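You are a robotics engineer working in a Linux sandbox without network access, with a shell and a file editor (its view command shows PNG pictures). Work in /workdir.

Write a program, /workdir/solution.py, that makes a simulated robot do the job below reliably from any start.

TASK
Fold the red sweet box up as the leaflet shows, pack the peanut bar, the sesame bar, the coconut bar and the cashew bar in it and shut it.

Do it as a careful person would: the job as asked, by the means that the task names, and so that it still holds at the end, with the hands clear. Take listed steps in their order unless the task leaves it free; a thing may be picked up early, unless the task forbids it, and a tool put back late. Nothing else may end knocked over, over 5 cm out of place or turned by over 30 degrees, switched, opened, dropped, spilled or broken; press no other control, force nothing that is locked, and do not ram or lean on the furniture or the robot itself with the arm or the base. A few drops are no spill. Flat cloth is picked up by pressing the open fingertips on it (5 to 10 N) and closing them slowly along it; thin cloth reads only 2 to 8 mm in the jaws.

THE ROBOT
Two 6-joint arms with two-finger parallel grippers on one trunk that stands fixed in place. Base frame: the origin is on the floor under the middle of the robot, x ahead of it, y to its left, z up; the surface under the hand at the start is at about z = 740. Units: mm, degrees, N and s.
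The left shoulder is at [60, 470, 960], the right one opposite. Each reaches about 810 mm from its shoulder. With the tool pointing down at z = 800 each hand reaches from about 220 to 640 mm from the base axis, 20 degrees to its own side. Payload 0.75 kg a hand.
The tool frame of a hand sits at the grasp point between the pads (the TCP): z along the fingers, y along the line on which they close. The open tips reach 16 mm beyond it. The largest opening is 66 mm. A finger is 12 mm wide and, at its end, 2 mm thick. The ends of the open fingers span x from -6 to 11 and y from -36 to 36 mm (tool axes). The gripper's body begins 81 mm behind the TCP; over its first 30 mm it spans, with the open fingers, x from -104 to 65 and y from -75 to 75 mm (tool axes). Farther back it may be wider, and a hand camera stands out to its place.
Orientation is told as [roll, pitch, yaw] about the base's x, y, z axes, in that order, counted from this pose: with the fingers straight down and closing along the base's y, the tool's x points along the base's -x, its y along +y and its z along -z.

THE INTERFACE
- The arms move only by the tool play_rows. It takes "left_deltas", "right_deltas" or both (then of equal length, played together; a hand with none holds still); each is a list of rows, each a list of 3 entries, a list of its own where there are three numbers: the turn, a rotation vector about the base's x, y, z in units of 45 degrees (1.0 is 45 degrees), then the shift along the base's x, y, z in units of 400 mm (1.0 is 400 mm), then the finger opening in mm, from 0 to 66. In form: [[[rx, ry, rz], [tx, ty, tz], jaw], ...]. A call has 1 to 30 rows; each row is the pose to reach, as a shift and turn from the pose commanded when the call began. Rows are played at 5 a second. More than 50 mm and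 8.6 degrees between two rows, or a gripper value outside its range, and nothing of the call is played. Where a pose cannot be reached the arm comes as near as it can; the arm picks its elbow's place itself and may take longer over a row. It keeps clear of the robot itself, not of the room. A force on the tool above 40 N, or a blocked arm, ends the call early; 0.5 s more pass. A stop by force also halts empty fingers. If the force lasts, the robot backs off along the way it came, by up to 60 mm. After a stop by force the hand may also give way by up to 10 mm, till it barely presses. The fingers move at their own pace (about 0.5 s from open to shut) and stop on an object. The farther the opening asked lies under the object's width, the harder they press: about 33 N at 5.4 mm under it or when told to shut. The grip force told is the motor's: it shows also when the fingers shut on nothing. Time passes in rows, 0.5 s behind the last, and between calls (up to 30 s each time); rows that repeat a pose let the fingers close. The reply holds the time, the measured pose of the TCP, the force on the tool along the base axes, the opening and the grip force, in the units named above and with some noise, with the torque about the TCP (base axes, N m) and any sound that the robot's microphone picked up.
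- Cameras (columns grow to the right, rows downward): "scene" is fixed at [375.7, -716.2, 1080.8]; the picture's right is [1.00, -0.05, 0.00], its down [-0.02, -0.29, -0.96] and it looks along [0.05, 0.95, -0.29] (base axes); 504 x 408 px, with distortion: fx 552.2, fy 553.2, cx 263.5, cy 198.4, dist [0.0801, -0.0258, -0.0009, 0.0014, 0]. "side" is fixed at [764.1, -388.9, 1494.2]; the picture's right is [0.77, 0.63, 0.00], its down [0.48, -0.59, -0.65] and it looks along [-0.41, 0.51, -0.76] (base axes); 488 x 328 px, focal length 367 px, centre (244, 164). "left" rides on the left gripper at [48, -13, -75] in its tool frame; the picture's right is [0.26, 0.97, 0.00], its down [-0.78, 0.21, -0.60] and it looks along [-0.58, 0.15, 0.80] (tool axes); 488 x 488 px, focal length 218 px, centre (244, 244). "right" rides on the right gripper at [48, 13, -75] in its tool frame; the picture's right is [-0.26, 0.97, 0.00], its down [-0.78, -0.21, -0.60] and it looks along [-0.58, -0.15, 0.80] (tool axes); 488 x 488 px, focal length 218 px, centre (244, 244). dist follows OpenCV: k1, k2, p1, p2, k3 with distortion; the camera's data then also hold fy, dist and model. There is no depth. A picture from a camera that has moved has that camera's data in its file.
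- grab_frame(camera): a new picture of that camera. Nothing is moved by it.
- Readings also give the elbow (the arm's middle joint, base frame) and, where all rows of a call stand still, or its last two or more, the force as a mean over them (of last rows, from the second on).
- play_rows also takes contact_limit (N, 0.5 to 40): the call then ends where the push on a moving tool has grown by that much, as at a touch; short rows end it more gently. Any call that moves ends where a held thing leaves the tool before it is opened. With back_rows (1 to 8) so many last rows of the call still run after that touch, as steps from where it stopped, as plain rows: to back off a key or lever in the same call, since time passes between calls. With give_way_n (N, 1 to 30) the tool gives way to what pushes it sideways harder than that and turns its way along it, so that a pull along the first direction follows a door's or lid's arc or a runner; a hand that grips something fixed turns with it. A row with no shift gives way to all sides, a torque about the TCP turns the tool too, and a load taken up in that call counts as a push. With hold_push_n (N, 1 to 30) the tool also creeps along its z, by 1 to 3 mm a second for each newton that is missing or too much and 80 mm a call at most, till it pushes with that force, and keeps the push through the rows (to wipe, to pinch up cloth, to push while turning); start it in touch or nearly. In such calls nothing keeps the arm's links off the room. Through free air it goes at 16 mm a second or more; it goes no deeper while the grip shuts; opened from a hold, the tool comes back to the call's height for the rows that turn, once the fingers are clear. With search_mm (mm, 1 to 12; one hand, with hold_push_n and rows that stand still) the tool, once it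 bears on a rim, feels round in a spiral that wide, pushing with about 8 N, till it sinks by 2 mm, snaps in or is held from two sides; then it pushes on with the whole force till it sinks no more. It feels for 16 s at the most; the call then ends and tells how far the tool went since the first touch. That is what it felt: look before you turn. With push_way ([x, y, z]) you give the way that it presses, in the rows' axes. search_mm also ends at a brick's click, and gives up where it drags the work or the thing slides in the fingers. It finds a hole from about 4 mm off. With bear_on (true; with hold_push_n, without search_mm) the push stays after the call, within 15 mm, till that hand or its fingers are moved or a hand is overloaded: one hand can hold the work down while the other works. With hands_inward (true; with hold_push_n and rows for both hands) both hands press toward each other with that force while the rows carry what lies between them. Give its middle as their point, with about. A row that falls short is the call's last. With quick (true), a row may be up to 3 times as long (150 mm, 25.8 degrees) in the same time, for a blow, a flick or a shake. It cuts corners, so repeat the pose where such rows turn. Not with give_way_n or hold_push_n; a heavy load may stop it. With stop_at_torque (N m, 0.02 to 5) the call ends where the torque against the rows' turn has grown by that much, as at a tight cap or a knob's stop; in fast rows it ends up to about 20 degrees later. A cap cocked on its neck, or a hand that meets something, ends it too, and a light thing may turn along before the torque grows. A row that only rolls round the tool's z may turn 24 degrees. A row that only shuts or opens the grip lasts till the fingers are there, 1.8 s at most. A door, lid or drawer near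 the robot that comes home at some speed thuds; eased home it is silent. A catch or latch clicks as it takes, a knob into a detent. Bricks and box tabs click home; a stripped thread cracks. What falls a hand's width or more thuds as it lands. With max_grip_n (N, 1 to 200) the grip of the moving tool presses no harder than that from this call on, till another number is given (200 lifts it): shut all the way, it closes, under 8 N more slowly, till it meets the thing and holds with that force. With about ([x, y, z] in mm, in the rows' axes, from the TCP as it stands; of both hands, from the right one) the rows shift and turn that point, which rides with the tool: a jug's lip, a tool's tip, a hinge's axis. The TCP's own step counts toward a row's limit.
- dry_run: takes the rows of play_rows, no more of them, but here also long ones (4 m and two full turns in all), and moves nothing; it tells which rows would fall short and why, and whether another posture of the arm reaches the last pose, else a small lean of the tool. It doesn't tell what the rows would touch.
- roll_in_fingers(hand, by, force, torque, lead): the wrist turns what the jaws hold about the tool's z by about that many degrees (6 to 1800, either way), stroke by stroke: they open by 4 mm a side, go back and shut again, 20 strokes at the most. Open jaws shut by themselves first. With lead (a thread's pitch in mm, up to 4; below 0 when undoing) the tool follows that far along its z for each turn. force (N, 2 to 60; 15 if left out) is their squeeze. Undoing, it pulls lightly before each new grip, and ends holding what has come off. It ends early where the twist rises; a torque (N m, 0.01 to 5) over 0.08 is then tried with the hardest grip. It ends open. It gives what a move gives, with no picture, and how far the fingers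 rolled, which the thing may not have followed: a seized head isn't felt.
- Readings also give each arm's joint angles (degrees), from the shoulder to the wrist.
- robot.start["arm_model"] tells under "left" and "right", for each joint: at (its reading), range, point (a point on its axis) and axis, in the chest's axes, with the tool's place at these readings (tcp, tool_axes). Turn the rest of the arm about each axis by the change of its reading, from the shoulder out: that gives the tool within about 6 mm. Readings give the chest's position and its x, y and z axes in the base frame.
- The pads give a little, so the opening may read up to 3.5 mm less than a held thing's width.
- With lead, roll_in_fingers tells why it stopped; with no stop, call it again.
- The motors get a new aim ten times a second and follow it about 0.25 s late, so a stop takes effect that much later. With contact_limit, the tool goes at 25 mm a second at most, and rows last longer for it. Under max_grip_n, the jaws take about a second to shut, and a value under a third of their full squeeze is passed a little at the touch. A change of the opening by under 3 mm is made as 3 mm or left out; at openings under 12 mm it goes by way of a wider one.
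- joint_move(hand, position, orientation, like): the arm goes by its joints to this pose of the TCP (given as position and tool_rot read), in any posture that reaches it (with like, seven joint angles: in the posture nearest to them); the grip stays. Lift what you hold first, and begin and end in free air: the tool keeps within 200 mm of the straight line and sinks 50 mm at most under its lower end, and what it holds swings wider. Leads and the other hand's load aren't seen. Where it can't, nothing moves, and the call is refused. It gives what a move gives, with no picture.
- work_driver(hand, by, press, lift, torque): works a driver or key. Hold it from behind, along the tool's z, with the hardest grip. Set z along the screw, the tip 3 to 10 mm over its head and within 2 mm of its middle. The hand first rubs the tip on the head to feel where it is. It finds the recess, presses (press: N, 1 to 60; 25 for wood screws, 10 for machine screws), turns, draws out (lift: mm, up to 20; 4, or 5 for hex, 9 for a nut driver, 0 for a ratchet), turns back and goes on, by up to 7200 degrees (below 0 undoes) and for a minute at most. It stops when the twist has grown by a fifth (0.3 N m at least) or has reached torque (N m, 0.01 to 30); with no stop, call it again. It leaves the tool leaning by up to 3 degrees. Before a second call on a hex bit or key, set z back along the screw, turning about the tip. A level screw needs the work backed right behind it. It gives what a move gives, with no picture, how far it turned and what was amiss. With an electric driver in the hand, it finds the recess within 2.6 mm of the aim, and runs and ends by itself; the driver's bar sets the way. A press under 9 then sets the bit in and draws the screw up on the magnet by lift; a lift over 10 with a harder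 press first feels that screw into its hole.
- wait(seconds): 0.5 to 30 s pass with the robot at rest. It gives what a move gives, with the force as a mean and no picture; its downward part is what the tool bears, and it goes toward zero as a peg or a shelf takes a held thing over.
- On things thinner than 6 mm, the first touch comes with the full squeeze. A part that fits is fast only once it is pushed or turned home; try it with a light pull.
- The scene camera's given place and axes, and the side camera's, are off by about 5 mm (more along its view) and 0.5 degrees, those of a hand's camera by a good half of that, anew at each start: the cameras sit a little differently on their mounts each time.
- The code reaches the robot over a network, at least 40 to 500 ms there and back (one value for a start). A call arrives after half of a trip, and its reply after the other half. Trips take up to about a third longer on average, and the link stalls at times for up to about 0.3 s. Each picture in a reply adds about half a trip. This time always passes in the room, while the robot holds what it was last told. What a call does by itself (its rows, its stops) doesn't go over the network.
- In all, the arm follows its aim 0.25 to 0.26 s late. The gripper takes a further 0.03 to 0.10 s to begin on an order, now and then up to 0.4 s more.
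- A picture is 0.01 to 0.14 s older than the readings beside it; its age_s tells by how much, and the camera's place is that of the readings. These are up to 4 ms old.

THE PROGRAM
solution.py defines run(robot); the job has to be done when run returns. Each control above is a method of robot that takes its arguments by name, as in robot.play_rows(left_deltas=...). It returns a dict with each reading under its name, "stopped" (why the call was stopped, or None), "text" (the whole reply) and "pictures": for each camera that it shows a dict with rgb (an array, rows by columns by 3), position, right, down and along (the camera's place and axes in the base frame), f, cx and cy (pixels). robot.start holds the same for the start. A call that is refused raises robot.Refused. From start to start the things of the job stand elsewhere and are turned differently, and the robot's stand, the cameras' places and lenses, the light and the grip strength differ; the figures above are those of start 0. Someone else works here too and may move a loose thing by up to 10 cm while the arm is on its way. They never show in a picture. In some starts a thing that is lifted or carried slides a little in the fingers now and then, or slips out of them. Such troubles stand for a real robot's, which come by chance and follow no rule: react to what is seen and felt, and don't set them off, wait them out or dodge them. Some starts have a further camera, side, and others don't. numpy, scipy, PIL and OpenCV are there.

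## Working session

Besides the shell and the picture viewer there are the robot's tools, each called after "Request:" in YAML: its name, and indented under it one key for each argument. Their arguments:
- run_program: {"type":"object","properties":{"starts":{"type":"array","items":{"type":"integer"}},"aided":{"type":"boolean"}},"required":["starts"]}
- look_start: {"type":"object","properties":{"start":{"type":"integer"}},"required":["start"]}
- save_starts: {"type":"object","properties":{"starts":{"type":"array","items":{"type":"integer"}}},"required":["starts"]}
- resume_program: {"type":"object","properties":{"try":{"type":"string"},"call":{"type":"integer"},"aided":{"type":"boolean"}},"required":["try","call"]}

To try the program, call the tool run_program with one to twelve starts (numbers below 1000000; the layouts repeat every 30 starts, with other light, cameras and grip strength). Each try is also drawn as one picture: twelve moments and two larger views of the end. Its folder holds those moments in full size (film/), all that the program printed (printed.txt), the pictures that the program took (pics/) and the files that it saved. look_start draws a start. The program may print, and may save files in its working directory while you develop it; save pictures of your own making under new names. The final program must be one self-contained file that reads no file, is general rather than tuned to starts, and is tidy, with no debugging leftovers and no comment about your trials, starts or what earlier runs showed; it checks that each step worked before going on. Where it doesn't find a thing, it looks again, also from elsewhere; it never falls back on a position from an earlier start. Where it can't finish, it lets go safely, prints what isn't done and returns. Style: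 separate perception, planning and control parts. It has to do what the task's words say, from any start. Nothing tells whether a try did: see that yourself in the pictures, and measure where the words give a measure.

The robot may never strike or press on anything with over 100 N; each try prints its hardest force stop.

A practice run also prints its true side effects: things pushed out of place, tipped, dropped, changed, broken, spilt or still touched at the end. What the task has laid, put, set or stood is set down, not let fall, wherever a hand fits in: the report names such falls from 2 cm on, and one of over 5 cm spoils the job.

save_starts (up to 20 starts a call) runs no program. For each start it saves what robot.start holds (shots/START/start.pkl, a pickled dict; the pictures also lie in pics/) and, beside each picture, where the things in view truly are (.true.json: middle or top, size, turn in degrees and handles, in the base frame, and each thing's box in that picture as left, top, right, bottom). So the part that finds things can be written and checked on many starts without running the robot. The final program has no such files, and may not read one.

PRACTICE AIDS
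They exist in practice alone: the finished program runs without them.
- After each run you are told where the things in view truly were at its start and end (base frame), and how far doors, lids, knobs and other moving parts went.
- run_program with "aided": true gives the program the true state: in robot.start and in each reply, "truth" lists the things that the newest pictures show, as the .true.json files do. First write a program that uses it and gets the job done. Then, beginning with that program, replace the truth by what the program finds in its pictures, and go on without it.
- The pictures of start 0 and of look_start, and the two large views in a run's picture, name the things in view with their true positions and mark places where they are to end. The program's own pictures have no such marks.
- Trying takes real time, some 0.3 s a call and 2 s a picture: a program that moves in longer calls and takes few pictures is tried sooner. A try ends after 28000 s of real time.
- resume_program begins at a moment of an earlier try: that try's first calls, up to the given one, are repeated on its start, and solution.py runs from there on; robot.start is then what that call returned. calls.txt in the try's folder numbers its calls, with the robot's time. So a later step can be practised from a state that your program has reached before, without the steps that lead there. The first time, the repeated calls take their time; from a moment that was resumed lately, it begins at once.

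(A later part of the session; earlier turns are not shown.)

```bash
cd /workdir && cat src/40_planning.py src/50_skills.py
```

```text
# ====================================================================== planning

class Room:
    """What a hand has to keep clear of: the table, the robot's stand, the box and a cloud of further points."""

    def __init__(self, box, points):
        self.box, self.cloud = box, cKDTree(points)

    def clearance(self, points):
        stand = np.maximum(points[:, 0] - STAND_FRONT, points[:, 2] - STAND_TOP).min()
        return min(points[:, 2].min() - TABLE, stand, self.box.distances(points).min(),
                   self.cloud.query(points, distance_upper_bound=40)[0].min() - 3)


def posture(world, hand, pose):
    """Joint readings for a pose with the wrist bent the usual way, or None if it is out of reach."""
    offset = pose.tcp - 200 * pose.R[:, 2] - world.chains[hand].points[1]
    waist = -SIGN[hand] * np.arctan2(offset[1], offset[0]) / DEG
    if np.linalg.norm(offset) < 615:
        for forearm in (0, 70, -70):
            for roll in (0, 120, -120):
                q, miss = world.joints(hand, pose.tcp, pose.R, vec(waist, 30, 85, forearm, 60, roll))
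                if miss < 1 and q[4] > 5 and abs(q[3]) < 150:
                    return q
    return None


def ease(world, hand, poses, room):
    """The least margin, in degrees or mm, that the joints and the gripper's body have along these poses."""
    q, least, (low, high) = posture(world, hand, poses[0]), np.inf, world.chains[hand].limits
    if q is None:
        return -np.inf
    for pose in poses:
        q, miss = world.joints(hand, pose.tcp, pose.R, q)
        least = min(least, (q - low).min() - 20 * miss, (high - q).min(), q[4] - 10,
                    room.clearance(GRIPPER @ pose.R.T + pose.tcp))
    return least


def apart(pose, other):
    return cKDTree(pose.outline()).query(other.outline(), distance_upper_bound=100)[0].min()


def by_joints(world, hand, stops):
    """Waypoints through these stops with the joints turning evenly, or None; the roll counts at the ends only."""
    joints, end = [posture(world, hand, stop) for stop in stops], stops[-1]
    if any(q is None for q in joints):
        return None
    joints, way = np.array(joints), [stops[0]]
    joints[:, 5] = np.linspace(joints[0, 5], joints[-1, 5], len(joints))
    for a, b in zip(joints, joints[1:]):
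        for q in np.linspace(a, b, 2 + int(np.max(np.abs(b - a) * vec(3, 3, 3, 1, 1, 1)) / 15))[1:]:
            p, R = world.tool(hand, q)
            way.append(end.but(at=p + R @ end.point, R=R))
    return way


def route(world, hand, start, end, room):
    """Waypoints that keep clear of everything: up as far as needed, across or round, and down."""
    spare = [room.clearance(pose.outline()) for pose in (start, end)]

    def shortfall(pose):
        wanted = min(15, *(gap - 3 + 0.1 * pose.off(other) for gap, other in zip(spare, (start, end))))
        return max(0, wanted - room.clearance(pose.outline()))

    def stops(height, detour):
        a, b = (pose.shifted(max(0, TABLE + height - pose.at[2]) * UP) for pose in (start, end))
        if detour == "aside":
            return [a, a.toward(b, 0.5).shifted(vec(0, SIGN[hand] * 110, 0)), b]
        if detour == "near":
            return [a, *(a.toward(b, share).but(at=vec(STAND_FRONT + 58, *pose.at[1:]))
                         for share, pose in ((0.33, a), (0.67, b))), b]
        return [a, b]

    best = (np.inf, np.inf, None)
    for height, detour in ((0, ""), (45, ""), (70, ""), (70, "near"), (110, ""), (110, "aside"), (160, ""),
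                           (160, "aside"), (230, ""), (230, "aside")):
        way = by_joints(world, hand, stops(height, detour))
        if way:
            checked = way + [p.toward(top, share) for p, top in ((start, way[0]), (end, way[-1])) for share in (0.3, 0.65)]
            lacks = vec(*map(shortfall, checked))
            if not lacks.any():
                return way + [end]
            best = min(best, (lacks @ lacks, lacks.max(), way + [end]), key=lambda option: option[0])
    if best[1] > 13:
        raise Trouble(f"the {hand} hand finds no free way to {np.round(end.at)}")
    return best[2]


def vantage(box, hand, second=False):
    """A pose, clear of the work, from which the hand's camera sees the box; the second is from the robot's side."""
    s, rim = SIGN[hand], box.rim() - box.p
    high = rim[rim[:, 2] > 60]
    y, z = np.max(s * high[:, 1] + 90, initial=205), np.max(high[:, 2] + 40, initial=150)
    if second:
        return Pose((285, box.p[1] + s * (y - 85), TABLE + z), leaning(35, s * 175), 66)
    return Pose((np.clip(box.p[0] - 20, 330, 400), box.p[1] + s * y, TABLE + z), leaning(30, s * 90), 66)


def slide_path(box, place):
    """The box on its way to a place (x, y, yaw), keeping off the leaflet as it turns."""
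    start, limit, path = box.state[[0, 1, 5]], max(LEAFLET_FOOT, box.rim()[:, 0].max()), []
    change = np.r_[place[:2] - start[:2], wrap(place[2] - start[2])]
    for share in np.linspace(0, 1, 2 + int(max(np.linalg.norm(change[:2]) / 15, abs(change[2]) / 6)))[1:]:
        x, y, yaw = start + share * change
        path.append(box.moved(x - max(0, box.moved(x, y, yaw).rim()[:, 0].max() - limit), y, yaw))
    return path


def outermost_spot(path, side):
    """Where (u, v) to press on the blank to drag it along this path, as far to the left (+1) or right (-1) as may be.

    Small panels are chosen, as the table's friction on a large one would resist the turning.
    """
    def worth(spot):
        points = [(step.at(*spot), step.p) for step in path]
        return min(side * (at[1] - middle[1]) - 2 * max(0, abs(at[0] - 380) - 100) for at, middle in points)

    spots = (0, 124), (-84, 121), (82, 121), (-129, 0), (-129, 70), (165, 111), (234, 0), (234, 60)
    return max(((u, s * v) for u, v in spots for s in (1, -1)), key=worth)


def patch(u0, u1, v0, v1):
    return lattice(*(np.linspace(a, b, 2 + int((b - a) / 15)) for a, b in ((u0, u1), (v0, v1))), 0).reshape(-1, 3)


class Station:
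    """A place (x, y, yaw) where both arms reach well for some of the steps, and the table needed there."""

    def __init__(self, place, leeway, angles, body, *hands):
        self.place, self.leeway = vec(*place), vec(*leeway)
        self.box = FLAT.folded(angles).moved(*place)
        rim = self.box.local(self.box.rim())
        self.footprint = np.vstack([rim[rim[:, 2] < 25][::2], patch(*body)])
        self.hands = np.vstack([patch(*strip) for strip in (body, *hands)])

    def holds(self, box):
        return (np.abs(wrap(box.state[[0, 1, 5]] - self.place, vec(1e4, 1e4, 360))) <= self.leeway).all()


def stations(box):
    """For the sides and ears; for the front and back walls; for the lid and the packing."""
    sides = {hand + part: 85 for hand in HANDS for part in (" side", " front ear", " back ear")}
    walls = {**sides, "front": 90, "top": 90, "inner": 90, "back": 45}
    return [Station((338, np.clip(box.p[1], -42, 0), 0), (12, 16, 7), {}, (-140, 240, -85, 85), (-25, 25, -200, 200)),
            Station((376, 25, -83), (10, 10, 5), sides, (-140, 240, -85, 85), (-210, -148, -25, 60), (251, 305, -65, -5)),
            Station((340, -10, -83), (14, 12, 5), walls, (-60, 90, -100, 100))]


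def work_area(box, stations):
    """Points (x, y) on the table that the box and the hands need, on the way to these stations and at them."""
    points = []
    for station in stations:
        points += [station.footprint @ step.R.T + step.p for step in (box, *slide_path(box, station.place))]
        box = station.box
        points.append(station.hands @ box.R.T + box.p)
    return np.vstack(points)[:, :2]


def parking_spots(bar, taken, margins):
    """Various places for a bar that keep these margins from the clouds (x, y) that are taken, the nearest first."""
    spots = np.mgrid[232:570:8, -480:480:8, 0:180:30].reshape(3, -1).T.astype(float)
    own = lattice(np.linspace(-41, 41, 7), (-17, 0, 17), 0).reshape(-1, 3)
    c, s = cosd(spots[:, 2:]), sind(spots[:, 2:])
    points = spots[:, None, :2] + np.stack([c * own[:, 0] - s * own[:, 1], s * own[:, 0] + c * own[:, 1]], -1)
    cost, found = np.linalg.norm(spots[:, :2] - bar.p[:2], axis=1), {}
    for cloud, margin in zip(taken, margins):
        gap = cKDTree(cloud).query(points, distance_upper_bound=margin)[0].min(1)
        cost += np.where(gap < 0.55 * margin, np.inf, 12 * np.maximum(0, margin - gap))
    for x, y, yaw in spots[np.argsort(cost)[:np.isfinite(cost).sum()]]:
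        found.setdefault((x // 40, y // 40, yaw // 90), Bar(x, y, TABLE, yaw))
    return list(found.values())


def slot(box, v):
    """A bar that lies in the box from front to back, so far to the left."""
    return Bar(*box.at(1.6, v, CARD), box.yaw)


class Grasp:
    """A way for one hand to take a bar across its width and to lay it down again."""

    OPENING, HEIGHT = 52.0, 7.0

    def __init__(self, hand, yaw, lean, cant, end_for_end):
        self.hand, self.axes, self.cant = hand, leaning(lean, 0, yaw), cant
        self.end_for_end = turn((0, 0, end_for_end))

    def taking(self, bar):
        lift = self.HEIGHT + self.OPENING / 4 * abs(sind(self.cant))
        return Pose(bar.p + lift * UP, bar.R @ turn((self.cant, 0, 0)) @ self.axes, self.OPENING)

    def holding(self, bar):
        return self._laden(bar, self.taking(bar).R)

    def laying(self, bar):
        return self._laden(bar, bar.R @ self.end_for_end @ self.axes)

    def _laden(self, bar, R):
        pose = Pose(bar.p + self.HEIGHT * UP, R)
        return pose.but(load=(bar.outline() - pose.tcp) @ R)


def best_grasp(world, hand, bar, goal, room, least=3.0):
    """The grasp with most room to spare at both ends, or None."""
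    def margin(pose):
        body = GRIPPER @ pose.R.T + pose.tcp
        leaflet = (LEAFLET_FOOT + 0.55 * (body[:, 2] - TABLE) - body[:, 0]).min()
        spare = min(20, ease(world, hand, [pose, pose.shifted(60 * UP)], room))
        return -np.inf if spare < least else spare + 0.1 * min(0, leaflet - 15)

    options = []
    for cants, leans in (((0,), (0, 12, -12)), ((0, 10, -10), (0, 12, -12, 24, -24))):
        for yaw in (0, 180):
            for lean in leans:
                takes = {cant: margin(Grasp(hand, yaw, lean, cant, 0).taking(bar)) for cant in cants}
                cant = max(cants, key=lambda c: takes[c] - 0.5 * abs(c))
                for grasp in (Grasp(hand, yaw, lean, cant, way) for way in (0, 180) if takes[cant] > -np.inf):
                    poses = grasp.taking(bar), grasp.laying(goal)
                    worth = takes[cant] + margin(poses[1]) - 0.2 * abs(lean) - 0.5 * abs(cant)
                    if worth > -np.inf:
                        roll = np.subtract(*(posture(world, hand, pose)[5] for pose in poses))
                        options.append((worth - 0.03 * abs(roll), grasp))
        if any(worth > 28 for worth, _ in options):
            break
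    return max(options, key=lambda option: option[0], default=(0, None))[1]


def choose_grasp(world, bar, goal, room, least=3.0):
    """A grasp by the nearer hand, else by the other one, else None."""
    far = {hand: max(np.linalg.norm((end.p - world.chains[hand].points[1])[:2]) for end in (bar, goal)) for hand in HANDS}
    hands = sorted((hand for hand in HANDS if far[hand] < 655), key=far.get)
    return next(filter(None, (best_grasp(world, hand, bar, goal, room, least) for hand in hands)), None)


def on_panel(box, panel, u, v, w, R, **details):
    """A pose that rides on a panel; its place and axes are given as the blank lies flat."""
    return Pose(box.at(u, v, w, panel), box.axes[INDEX[panel]] @ R, **details)


def pad(side, jaw):
    """The inner corner of the fingertip on this side (+1 or -1) of the tool's y."""
    return vec(TIP_X, side * jaw / 2, TIP_Z)


def angles(start, end, step=8.0):
    return np.linspace(start, end, 2 + int(abs(end - start) / step))[1:]


def tool_axes(y, z, like):
    """Tool axes with the fingers along z and closing along y, of the two the one nearer to like."""
    y = y * np.sign(y @ like)
    return np.column_stack([np.cross(y, z), y, z])


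def scooping(box, panel, edge, outward, angle, depth, force):
    """An open hand leaning outward whose lower fingertip lies under the panel, so deep past its edge."""
    box = box.folded({panel: angle})
    slope = max(angle, 45)
    R = tool_axes(unit(outward - UP), unit(-outward - UP), vec(0, 1, 0))
    at = box.at(*edge, 0, panel) - depth * (outward * cosd(slope) + UP * sind(slope))
    return Pose(at, R, 66, pad(np.sign(R[:, 1] @ outward), 66), force * box.axes[INDEX[panel]][:, 2])


def straddling(box, side, angle):
    """A hand that points down along a wing's crease, with a fingertip on the outer faces of the lid and the wing."""
    s, wing, lid = SIGN[side], side + " wing", box.axes[INDEX["lid"]]
    box = box.folded({wing: angle})
    a, crease, b = box.at(183, s * 72, 0, "lid"), box.at(183, s * 97.1, 0, "lid"), box.at(183, s * 122, 0, wing)
    R, gap = tool_axes(unit(b - a), -lid[:, 0], lid[:, 2]), np.linalg.norm(b - a)
    corner = vec(10 * np.sign(R[:, 0] @ (a + b - 2 * crease)), 0, 0)
    return Pose(b, R, gap, pad(np.sign(R[:, 1] @ (b - a)), gap) + corner)


def hooking(box, at, toward, tilt, jaw, upper=False, push=(0, 0, 0)):
    """A hand leaning to the box's front (toward 180) or back (0), with its lower or upper fingertip at a point."""
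    R = box.R @ leaning(tilt, toward, 90)
    lower = np.sign(R[:, 1] @ box.R[:, 0]) * cosd(toward)
    return Pose(at, R, jaw, pad(-lower if upper else lower, jaw), push)


# ======================================================================== skills

class Moves:
    """What the hands do at every step: travel, look, hold down, pinch, let go."""

    def __init__(self, rig):
        self.rig, self.world = rig, rig.world
        self.bars, self.seen, self.cluttered = {}, set(), None

    @property
    def box(self):
        return self.world.box

    def room(self, hand=None):
        """What is in the way; for a given hand that includes the other arm."""
        clouds = [bar.outline() for bar in self.bars.values()] + [self.rig.bulk(OTHER[hand]) if hand else BALL]
        return Room(self.box, np.vstack(clouds))

    def suppose(self, angles):
        """Note what an action should have made of these creases, until they are seen."""
        for name, angle in angles.items():
            self.world.expect(name, angle, 7)

    def dwell(self, seconds=7.0):
        """Give a crease the time to take its set."""
        self.rig.call(self.rig.robot.wait, seconds=seconds)

    def way(self, hand, pose, near):
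        """A free way to near, from where a hand can go on to pose."""
        rig, other = self.rig, OTHER[hand]
        if hand in rig.holds:
            self.leave(hand)
        if other not in rig.holds and apart(rig.goal(other), pose) < 45:
            aside = max((vantage(self.box, other).shifted(vec(0, SIGN[other] * y, 0)) for y in range(0, 330, 80)),
                        key=lambda place: min(60, apart(place, pose)))
            rig.move({other: route(self.world, other, rig.goal(other), aside, self.room(other))}, 45, 8)
        return route(self.world, hand, rig.goal(hand), near, self.room(hand))

    def travel(self, hand, pose, within=None):
        if hand in self.rig.holds or self.rig.goal(hand).off(pose) > 12 or within:
            self.rig.move({hand: self.way(hand, pose, pose)}, 45, 8, within=within)

    def approach(self, hand, pose, back=30.0, via=None, within=1.0):
        """Go to a pose at the box, the last stretch along the fingers or from a shift via.

        Unless the other hand holds the box, first make sure from there that it has not been moved.
        """
        near = pose.backed(back) if via is None else pose.shifted(via)
        way = self.way(hand, pose, near)
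        if not self.rig.holds:
            self.rig.move({hand: way}, 45, 8)
            if displaced(self.box, [self.rig.view(hand), self.rig.view("scene")]):
                raise Trouble("the box has been moved")
            way = []
        last = pose.toward(near, 8 / np.linalg.norm(near.at - pose.at))
        self.rig.move({hand: way + [last, pose]}, 40, 8, within=within)

    def handy(self, hand, grip, *span):
        """grip(value) gives poses over a span of values; returns it with the hand the easier way round."""
        room = self.room(hand if OTHER[hand] in self.rig.holds else None)
        return max(grip, lambda value: grip(value).flipped(),
                   key=lambda g: ease(self.world, hand, [g(value) for value in np.linspace(*span, 7)], room))

    def follow(self, hand, poses, step=6.0):
        self.rig.move({hand: poses}, step, 5, free=False)

    def drive(self, hand, pose, ways, force, most=15.0):
        """Go to a pose against creases, adding to the force where the hand lags along these ways; returns the force."""
        ways = np.atleast_2d(ways)
        for _ in range(4):
            self.follow(hand, [pose.but(push=pose.push + force)] * 2, step=4)
            lag = ways @ (pose.at - self.rig.pose(hand, pose.point).at)
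            force = force + 0.9 * np.linalg.solve(ways @ self.rig.arms[hand].give(pose.at) @ ways.T, lag) @ ways
            force = force * min(1, most / (np.linalg.norm(force) + 1e-6))
            if np.linalg.norm(lag) < 2:
                break
        return force

    def press(self, hand, u, v, w=CARD + 1, tilt=35.0, force=18.0, toward=None, yaw=0.0):
        """Hold the card down with the shut fingertips, the wrist leaning to the hand's own side."""
        touch = Pose(self.box.at(u, v, w), leaning(tilt, SIGN[hand] * 90 if toward is None else toward, yaw))
        if hand not in self.rig.holds or self.rig.holds[hand].off(touch) > 10:
            self.approach(hand, touch.shifted(6 * UP), within=2)
            self.rig.move({hand: [touch, touch.but(push=-force * UP)]}, 4, free=False)

    def pinch(self, hand, grip, opening=26.0):
        self.approach(hand, grip.but(jaw=opening, push=(0, 0, 0)), back=35)
        self.rig.move({hand: [grip] * 3}, free=False)

    def leave(self, hand, jaw=None, back=45.0):
        """Stop pushing, open if asked, and draw back along the fingers."""
        here = self.rig.goal(hand)
        poses = [here.shifted(-0.2 * here.push).but(push=(0, 0, 0), load=None)]
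        if jaw is not None:
            poses += [poses[0].but(jaw=jaw)] * 3
        self.rig.move({hand: poses + [poses[-1].backed(back)]}, 15, max_grip_n=200)

    def let_go(self):
        """Free both hands from wherever they are at the work."""
        for hand in sorted(HANDS, key=lambda h: self.rig.goal(h).push[2], reverse=True):
            arm = self.rig.arms[hand]
            if hand in self.rig.holds or self.room().clearance(self.rig.pose(hand).outline()) < 12:
                self.leave(hand, jaw=min(66, arm.gap + 18) if arm.gap > 1 else None)

    def look(self, creases=(), thorough=False):
        """Find the box, its angles at these creases, and the bars, by the fixed camera and the free hands' cameras."""
        rig = self.rig
        hands = [hand for hand in HANDS if hand not in rig.holds]
        views = [rig.view(hand) for hand in hands if rig.goal(hand).off(vantage(self.box, hand)) > 60]
        for second in (True, False)[not thorough:]:
            for hand in hands:
                self.travel(hand, vantage(self.box, hand, second))
            views += [rig.view(hand) for hand in hands]
        views.append(rig.view("scene"))
        if self.world.update(views, list(creases)) >= 60:
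            self.track_bars(views)
        elif thorough:
            raise Trouble("the box cannot be seen")
        else:
            self.look(creases, thorough=True)

    def track_bars(self, views):
        found = {name: find_bar(views, name, bar, 0.5) for name, bar in self.bars.items()}
        self.seen = {name for name, bar in found.items() if bar and bar.off(self.bars[name]) < 170}
        self.bars.update({name: found[name] for name in self.seen})

    def overhead(self, x, y):
        """Pictures of both hands from high above the two halves of the table."""
        for hand, s in SIGN.items():
            self.travel(hand, Pose((x, self.box.p[1] + s * y, TABLE + 210), DOWNWARD, 66))
        return [self.rig.view(hand) for hand in HANDS]

    def survey(self, views=None):
        """Find the bars and the bare table from above, looking from further places while a bar is missing."""
        views = views or self.overhead(300, 230) + self.overhead(430, 230) + [self.rig.view("scene")]
        for further in ((), (480, 300), (330, 120)):
            views += self.overhead(*further) if further else []
            for view in views:
                self.world.place(view)
            found = {name: find_bar(views, name) for name in HUES}
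            if all(found.values()):
                break
        self.bars = {name: bar for name, bar in found.items() if bar}
        self.seen = set(self.bars)
        table = lattice(np.arange(170, 640, 4), np.arange(-560, 560, 4), TABLE)
        cluttered = table[~bare_table(views, table, self.box.p[1])]
        known = cKDTree(np.vstack([self.box.rim(), *(bar.outline() for bar in self.bars.values())]))
        self.cluttered = cluttered[known.query(cluttered)[0] > 16, :2]

    def from_the_sides(self, shift, roll, pitch, yaw):
        """Pictures of both hands from leaning poses on either side of the blank."""
        middle = vec(np.clip(self.box.p[0], 360, 400), self.box.p[1], TABLE)
        for hand, s in SIGN.items():
            self.travel(hand, Pose(middle + vec(1, s, 1) * shift, attitude(-s * roll, pitch, s * yaw), 66))
        return [self.rig.view(hand) for hand in HANDS]

    def get_bearings(self):
        """Find the blank, learn from it where the hands and the cameras truly are, and find the bars."""
        rig, world = self.rig, self.world
        scene, *views = [rig.view(name, rig.robot.start["pictures"][name]) for name in ("scene", *HANDS)]
        for _ in range(4):
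            blanks = find_blank([scene, *views])
            world.assume(search_place(blanks[0], [scene]) if blanks else FLAT.moved(370, 0, 0))
            views += self.overhead(300, 230) + self.overhead(430, 230) + self.from_the_sides((-20, 150, 130), 40, 0, 0)
            scene = rig.view("scene")
            if blanks and not displaced(self.box, [scene]):
                break
            views = [] if blanks else views
        else:
            raise Trouble("the flat red box is not to be seen lying still")
        world.calibrate(blanks, scene, views)
        for pose in (((-30, 130, 90), 20, -15, -35), ((-20, 150, 60), 45, 10, 25)):
            closer, scene = self.from_the_sides(*pose), rig.view("scene")
            if displaced(self.box, [scene, *closer]):
                world.update([scene, *closer], [])
            world.absorb(closer, (16, 10, 6, 3, 3), fingers=True)
        self.survey(views + [scene])
```

```bash
cd /workdir && cat src/60_folds.py
```

```text
class Folds(Moves):
    """The actions on the box.  Card springs back, so each crease is bent too far and held for a while.

    From the front wall on, the box lies with its front to the left hand and its lid to the right hand.
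    """

    def drag(self, place):
        """Slide the flat blank towards a place under two fingertips, turning it by 50 degrees at most."""
        path, paths = [self.box] + [step for step in slide_path(self.box, place) if abs(step.yaw - self.box.yaw) <= 50], {}
        for hand in HANDS:
            u, v = outermost_spot(path, SIGN[hand])
            self.press(hand, u, v, tilt=20, force=6)
            spots = [step.at(u, v, CARD + 1) for step in path]
            paths[hand] = [self.rig.goal(hand).but(at=b, push=2.5 * unit(b - a + 1e-6) - 6 * UP)
                           for a, b in zip(spots, spots[1:])]
        self.rig.move(paths, 12, free=False)
        self.world.assume(path[-1])
        self.let_go()

    def carry(self, place):
        """Take the box by its right side and slide it to a place."""
        path = [self.box, *slide_path(self.box, place)]
        grip = self.handy("right", lambda k: on_panel(path[int(k)], "right side", 0, -124, CARD / 2, leaning(90, -90)),
                          0, len(path) - 1)
        self.pinch("right", grip(0))
        self.follow("right", [grip(k).shifted(2 * UP) for k in range(1, len(path))], step=15)
        self.world.assume(path[-1])
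        self.leave("right", jaw=30)

    def break_edges(self, more):
        """Push on the blank's side edges with the pads and roll the sides a little way off the table."""
        box = self.box
        hands = [hand for hand in HANDS if box[hand + " side"] < 7]

        def grip(s, reach, angle, tilt, force, lift):
            inward, up = vec(0, -s * cosd(angle), -sind(angle)), vec(0, -s * sind(angle), cosd(angle))
            return Pose(box.at(0, s * 101.5, 0.8) - box.R @ inward * reach, box.R @ leaning(tilt, s * 90), 66,
                        pad(s, 66), box.R @ (inward * force + up * lift))

        def through(*stages, **options):
            self.rig.move({hand: [grip(SIGN[hand], *stage) for stage in stages] for hand in hands}, **options)

        if len(hands) == 1:
            self.press(OTHER[hands[0]], 0, -SIGN[hands[0]] * 30, tilt=30, force=22)
        for hand in hands:
            self.approach(hand, grip(SIGN[hand], 52, 0, 8, 0, 0).shifted(8 * UP))
        force = 14 + 2 * more
        through((47, 0, 5, 0, 0), step=3, within=0.6)
        through((46, 0, 4, 0, -3), (41, 0, 4, 6, -3), (41, 0, 2, force, -1), (41, 8, -4, force, 2), (41, 16, -7, force, 3),
                (41, 25, -9, force - 1, 3), (41, 31, -10, force - 2, 3), step=3, free=False)
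        self.dwell()
        through((43, 26, -8, 0, 0), (62, 22, 5, 0, 0), step=6)
        self.suppose({hand + " side": 11 for hand in hands})
        self.let_go()

    def raise_side(self, hand, more):
        """Put one fingertip under the side's raised edge and push the side over."""
        s, side, to = SIGN[hand], hand + " side", 142 + 5 * more
        self.press(OTHER[hand], 0, -s * 10, tilt=30)
        box = self.box
        outward = s * box.R[:, 1]
        poses = [scooping(box, side, (0, s * 142.7), outward, a, np.interp(a, (14, 45, 80), (6, 7, 11)), 7.5 * np.sqrt(a / to))
                 for a in [box[side], *angles(box[side], to)]]
        under = poses[0].but(push=(0, 0, 0))
        under = under.shifted(-min(5, under.at[2] - TABLE - 3) * UP)
        self.approach(hand, under.shifted(12 * outward), back=20, within=0.7)
        self.follow(hand, [under] + poses, step=4)
        self.dwell()
        self.follow(hand, [pose.but(push=(0, 0, 0)) for pose in poses[::-1] if pose.at[2] > TABLE + 12][:11], step=12)
        self.suppose({side: 87, hand + " front ear": -15, hand + " back ear": -15})
        self.leave(hand)
        self.leave(OTHER[hand])

    def swing(self, hand, panel, grip, to, opening=26.0, step=6.0):
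        """Pinch a panel, bend it to this angle and bring it back to where it will stay; grip(angle) gives the pose."""
        start, stays = self.box[panel], 0.63 * (to - 10)
        self.pinch(hand, grip(start), opening)
        self.follow(hand, [grip(a) for a in angles(start, to)], step)
        self.dwell()
        self.follow(hand, [grip(a) for a in angles(to, stays)], step)
        self.suppose({panel: stays})
        self.leave(hand, jaw=opening - 2)

    def fold_ears(self, hand, more):
        s = SIGN[hand]
        for end, ear in ((-1, hand + " front ear"), (1, hand + " back ear")):
            if self.box[ear] < 62:
                self.press(OTHER[hand], -end * 25, -s * 24, yaw=-s * 90)
                box, R = self.box, leaning(90, s * 90) @ turn((0, 0, 90 - 90 * end))
                self.swing(hand, ear, lambda a: on_panel(box.folded({ear: a}), ear, end * 91, s * 123, CARD / 2, R,
                                                         push=1.5 * sind(a) * UP), 136 + 4 * more)
        self.leave(OTHER[hand])

    def tip_base(self, more):
        """Hold the front wall down and tip the base up by its right side, so that the front's edge leaves the table."""
        self.press("left", -88, 0)
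        box, by = self.box, 33 + 4 * more
        pivot, axis = box.pivots[INDEX["front"]], -box.hinges[INDEX["front"]]
        grip = on_panel(box, "right side", 25, -122, CARD / 2, leaning(90, -90))
        grip = grip.turned(grip.at, -axis * by / 2)
        self.pinch("right", grip)
        poses = [grip.turned(pivot, axis * a).but(push=UP * 2 * a / by) for a in np.linspace(0, by, 6)]
        self.follow("right", poses)
        self.dwell()
        self.leave("left", back=60)
        self.follow("right", poses[::-1])
        self.suppose({"front": 16})
        self.leave("right", jaw=30)

    def crease_inner_wall(self, more):
        """Scoop the inner wall up, pinch it and bend it in while its crease is pressed on the table."""
        self.press("right", 88, 0, tilt=38, force=20)
        box = self.box
        along, curl = box.R[:, 0], max(0, box["curl"])
        rise = max(0, 46 - box["front"] - curl) / 30

        def pinching(state, push=(0, 0, 0)):
            return on_panel(state, "inner", -124, 0, CARD / 2, leaning(90, 180, 90), push=push)

        def grip(front, curl, push=(0, 0, 0)):
            return pinching(box.folded({"front": front, "top": 0, "inner": curl}), push)

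        def lifted(share):
            """All four creases between the holding hand and the lifted edge give a little."""
            share *= rise
            bent = box.folded({"front": box["front"] + 5 * share, "top": 8 * share, "inner": curl + 8 * share})
            return bent.tipped("back", 9 * share)

        def under(share, depth, jaw=30):
            R = pinching(lifted(1)).R
            return Pose(lifted(share).at(-148.5, 0, 0, "inner") + depth * R[:, 2], R, jaw, pad(-np.sign(R[2, 1]), jaw))

        if rise > 0.25:
            first = under(0, 10)
            first = first.shifted(-min(4, first.at[2] - TABLE - 3) * UP)
            self.approach("left", first.shifted(-16 * along), back=20)
            self.follow("left", [first, under(0.1, 13), under(0.6, 20)] + [under(1, 24.5, jaw) for jaw in (30, 20, 10, 3)]
                        + [pinching(lifted(1))] * 3, step=5)
        else:
            self.pinch("left", pinching(lifted(1)), 30)
        stages = (25, 25, 6, 4), (4, 48, 12, 6), (2, 80, 16, 6), (2, 126 + 4 * more, 18, 5)
        self.follow("left", [grip(f, c, -down * UP - out * along) for f, c, down, out in stages if c > curl], step=5)
        self.dwell()
        self.follow("left", [grip(20, 100, -4 * UP), grip(48, 76, 4 * along - 2 * UP)], step=5)
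        self.dwell(4)
        self.follow("left", [grip(26, 72)])
        self.suppose({"front": 24, "top": 16, "inner": 54})
        self.leave("left", jaw=30)

    def raise_front(self, more):
        """Push the front wall up against the ears with one fingertip."""
        self.press("right", 5, 0, force=22)
        box = self.box
        along = box.R[:, 0]

        def under(front, depth):
            return hooking(box, box.folded({"front": front}).at(-103.7 + depth, 0, 0, "front"), 180, 45, 66,
                           push=-UP * max(0, front - 45) / 12)

        first, force = under(box["front"], 8).shifted(-3 * UP), 3 * along
        self.approach("left", first.shifted(-18 * along), back=20)
        self.follow("left", [first], step=5)
        for front in (45, 60, 75, 87 + 2 * more):
            force = self.drive("left", under(front, 10), along, force + along)
        self.dwell()
        self.follow("left", [under(70, 10), under(45, 10).shifted(-5 * along)], step=8)
        self.suppose({"front": 53})
        self.leave("left")

    def roll_inner_wall(self):
        """Hold the front wall upright with one fingertip and roll the inner wall down with the other."""
        self.press("right", 46, 30, tilt=38, force=22)
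        box = self.box
        along, start = box.R[:, 0], min(box["curl"], 130)

        def state(front, curl):
            top = np.interp(curl, (60, 110, 180), (18, 28, 68))
            return box.folded({"front": front, "top": top, "inner": curl - top})

        def under(front, tilt):
            return hooking(box, state(front, start).at(-89.7, 60, 0, "front"), 180, tilt, 66, push=-2 * UP)

        def grip(curl, steeper=0):
            folded, deeper = state(np.interp(curl, (130, 175), (86, 90)), curl), np.interp(curl, (110, 160), (0, 7))
            outside = folded.at(-89.7 + deeper, 60, 0, "front")
            span = (folded.at(-130.4 - deeper, 60, 0, "inner") - outside) @ box.R
            return hooking(box, outside, 180, np.clip(np.arctan2(span[2], span[0]) / DEG + steeper, 0, 62), np.linalg.norm(span))

        first, force = under(box["front"], 46), 2 * along
        self.approach("left", first.shifted(-8 * along), back=20)
        self.follow("left", [first], step=4)
        for front, tilt in ((65, 48), (78, 53), (86, 57)):
            if front > box["front"] or front == 86:
                force = self.drive("left", under(front, tilt), along, force + along)
        force = force - 2 * UP
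        self.follow("left", [grip(start, 4).but(push=force)] * 3)
        for curl, forward, up in ((start + 8, -1, -1), (92, -1, -1), (104, -1, -1), (116, 0, -1), (130, 0, -1),
                                  (145, 1, -1), (160, 1, 0), (170, 1, 0), (179.5, 0, 1)):
            if curl >= start + 8:
                force = self.drive("left", grip(curl), [along, UP], force + forward * along + up * UP)
        self.follow("left", [self.rig.goal("left").but(jaw=0)] * 4)
        self.suppose({"front": 90, "top": 58, "inner": 120})

    def press_top(self):
        """Set the right fingertips on the top of the doubled front wall."""
        top = Pose(self.box.at(-58, -46, 48.5), self.box.R @ leaning(18, -80, 180))
        self.approach("right", top.shifted(6 * UP), via=self.box.R @ vec(80, 0, 15))
        self.follow("right", [top.but(push=-4 * UP)], step=3)
        return top

    def lock_front(self, more):
        """Double the front wall over the ears, and press its top down until the tabs click into the base."""
        rig = self.rig
        if self.box["front"] < 82:
            self.roll_inner_wall()
            grip = rig.goal("left")
            grip = grip.but(at=rig.pose("left", grip.point).at, push=-8 * UP)
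            self.follow("left", [grip])
            self.leave("right")
            self.look()
            top = self.press_top()
            for force, squeeze in ((13, 20), (18, 12), (22, 8), (26, 5)):
                rig.move({"right": [top.but(push=-force * UP)] * 2, "left": grip.but(push=-12 * UP)}, 3, free=False,
                         max_grip_n=squeeze)
                self.dwell(1)
            self.leave("left", jaw=30)
        else:
            top = self.press_top()
        self.suppose({"front": 89, "top": 86, "inner": 93})
        for force in (16, 21, 26, 29):
            heard = rig.clicked
            self.hold_front(70)
            rig.move({hand: rig.goal(hand).but(push=-force * UP) for hand in HANDS}, 3, free=False)
            self.dwell(1.5)
            if heard:
                break
        rig.move({"right": [top.shifted(shift) for shift in (4 * UP, 14 * UP, self.box.R @ vec(90, 0, 25))]}, 20)
        self.leave("left")

    def raise_back(self, more):
        """Tip the box to get a finger under the flap, then pull the lid up by it so that the back wall bends."""
        box = self.box
        along, flat = box.R[:, 0], box.at(251.2, 0, 0, "flap")[2] < TABLE + 15

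        def grip(back, lid, pull=0, lag=0):
            pose = on_panel(box.folded({"back": back, "lid": lid, "flap": -lag}), "flap", 231, -35, CARD / 2, leaning(90, 0, 90))
            return pose.but(push=-pull * pose.R[:, 2])

        def under(back, lid, depth, tilt, jaw=44):
            pose = hooking(box, box.folded({"back": back, "lid": lid}).at(251.2, -35, 0, "flap"), 0, tilt, jaw)
            return pose.backed(-depth)

        if flat:
            wall = Pose(box.at(-59.2, 0, 22), box.R @ leaning(0, 180, 90))
            self.pinch("left", wall, 30)
            self.follow("left", [wall.turned(box.at(-64, 0, 0), -box.R[:, 1] * a).but(push=-2 * UP) for a in (3, 6.5 + more)])
        else:
            self.press("left", 10, 45, tilt=27, force=22)
        first = hooking(box, box.at(240, -35, 6), 0, 44, 66) if flat else under(box["back"], box["lid"], 14, 44, 66).shifted(-8 * UP)
        self.approach("right", first.shifted(26 * along), back=20)
        self.follow("right", [first, first.shifted(10 * UP)], step=8)
        if flat:
            self.leave("left", jaw=30)
            self.press("left", 10, 45, tilt=27, force=22)
        back = max(23, box["back"] + 5)
        self.follow("right", [under(*stage) for stage in ((9, 7, 16, 48, 56), (16, 10, 19, 54)) if stage[0] > box["back"] + 5]
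                    + [under(back, 13, 20, 54, jaw) for jaw in (44, 30, 18, 8)] + [grip(back, 13)] * 3, step=8)
        self.follow("right", [grip(*stage) for stage in ((38, 16, 6, 6), (54, 19, 8, 12), (72, 20, 8, 16), (86, 19, 7, 18))], step=12)
        self.dwell()
        self.follow("right", [grip(70, 14, 0, 8), grip(50, 9)], step=15)
        self.suppose({"back": 47, "lid": 6})
        self.leave("right", jaw=30)

    def fold_wing(self, side, more):
        self.press("left", 10, 45, tilt=27, force=22)
        box, s, wing = self.box, SIGN[side], side + " wing"
        grip = self.handy("right", lambda a: on_panel(box.folded({wing: a}), wing, 190, s * 120, CARD / 2,
                                                      leaning(90, s * 10, s * 10 + 90)), box[wing], 118)
        self.swing("right", wing, grip, 118 + 3 * more, 24)

    def double_wing(self, side, more):
        """Squeeze a wing nearly flat on the lid, so that it stays square to it."""
        self.press("left", 10, 45, tilt=27, force=22)
        box, wing, to = self.box, side + " wing", min(176, 165 + 5 * more)
        grip = self.handy("right", lambda a: straddling(box, side, a), box[wing], to)
        across = box.R[:, 1]
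        force = -3 * SIGN[side] * across
        self.approach("right", grip(box[wing] - 20), back=35)
        for angle in (110, 135, 152, to):
            force = self.drive("right", grip(angle), across, force, most=12)
        self.dwell()
        self.follow("right", [grip(120), grip(85)], step=8)
        self.suppose({wing: 95})
        self.leave("right", jaw=56)

    def hold_front(self, v=40):
        self.press("left", -50, v, 44.5, tilt=48, force=20, toward=self.box.yaw + 180, yaw=self.box.yaw + 90)

    def fold_flap(self, more):
        self.hold_front()
        box, to = self.box, 105 + 4 * more
        self.swing("right", "flap", lambda a: on_panel(box.folded({"back": box["back"] - 7 * a / to, "flap": a}), "flap",
                                                       229, -30, CARD / 2, leaning(90, 0, 90)), to, 28, step=10)
        self.suppose({"back": box["back"] - 6})
        self.leave("left")

    def lid_grip(self, box, lid):
        """The right hand astride the lid's hinge, its fingertips on the upright back wall and on the lid."""
        folded = box.folded({"back": 89, "lid": lid})
        on_lid = folded.at(150.4, -15, 0, "lid")
        span = (on_lid - folded.at(92.4, -15, 0, "back")) @ box.R
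        return hooking(box, on_lid, 0, np.arctan2(span[2], -span[0]) / DEG, np.linalg.norm(span), upper=True)

    def lower_lid(self):
        """Push the back wall upright by the lid, and bring the lid half down; the right hand keeps it there."""
        self.hold_front()
        box = self.box
        along, outside = box.R[:, 0], -box.axes[INDEX["lid"]][:, 2]

        def touch(back, lid, reach, tilt, jaw=0):
            return hooking(box, box.folded({"back": back, "lid": lid}).at(103.4 + reach, -15, 0, "lid"), 0, tilt, jaw, upper=True)

        stages = [(60, 8, 82, 68), (82, 12, 66, 58), (88, 28, 54, 52, 20), (88, 44, 48, 48, 45)]
        slope = box["back"] + box["lid"]
        reach, tilt = (np.interp(slope, (50, 68, 94, 116), values) for values in ((88, 82, 66, 54), (76, 68, 58, 52)))
        self.approach("right", touch(box["back"], box["lid"], reach, tilt).shifted(10 * outside), back=40)
        self.follow("right", [touch(*stage).shifted(2 * along * (stage[0] < 88)) for stage in stages if sum(stage[:2]) > slope + 8]
                    + [self.lid_grip(box, 56)], step=10)
        self.suppose({"back": 90, "lid": 53})
        self.dwell(4)
        self.leave("left", back=60)

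    def shut_lid(self, more):
        """Bend the flap in with the left fingertip while the lid comes down, then press the lid home."""
        rig = self.rig
        self.lower_lid()
        self.look(("lid", "flap"))
        box = self.box
        along, fold = box.R[:, 0], 110 + 4 * more

        def guide(lid, flap, reach, force):
            folded = box.folded({"back": 90, "lid": lid, "flap": flap})
            return Pose(folded.at(218.9 + reach, 0, -1, "flap"), box.R @ leaning(48, 180, 90),
                        push=-force * folded.axes[INDEX["lid"]][:, 0])

        lid, flap = box["back"] + box["lid"] - 90, box["flap"]
        self.approach("left", guide(lid, flap, 22, 0).shifted(-6 * box.axes[INDEX["flap"]][:, 2]), back=35)
        for left, right in (((lid, flap + 15, 22, 3), 56), ((lid, 90, 23, 5), 56), ((58, fold, 24, 7), 60),
                            ((67, fold + 2, 24, 7), 69), ((73, fold + 2, 23, 7), 76), ((78, fold - 3, 19, 6), 82),
                            ((79, fold - 6, 15, 3), 86)):
            rig.move({"left": guide(*left), "right": self.lid_grip(box, right).but(push=-left[3] * along)}, 5, 4, free=False)
        rig.move({"left": [guide(79, fold - 9, 14, 0), guide(79, fold - 9, 14, 0).backed(35)], "right": self.lid_grip(box, 87)},
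                 10, free=False)
        self.suppose({"back": 90, "lid": 82, "flap": 95})
        top = Pose(box.at(-44, 0, 68), box.R @ leaning(40, 180, 90))
        rig.move({"left": [rig.goal("left").shifted(15 * UP), top]}, 15)
        for height in (58, 52, 47, 43):
            top = top.but(at=box.at(-44, 0, height))
            rig.move({"left": top.but(push=-3 * UP), "right": self.lid_grip(box, 89)}, 4, free=False)
            if rig.pose("left").at[2] > top.at[2] + 10:
                raise Trouble("the lid does not go down")
        self.drive("left", top, UP, -3 * UP, most=12)
        self.dwell()
        self.suppose({"back": 90, "lid": 90, "flap": 89})
        self.leave("right", jaw=min(66, rig.goal("right").jaw + 6))
        self.leave("left")
```

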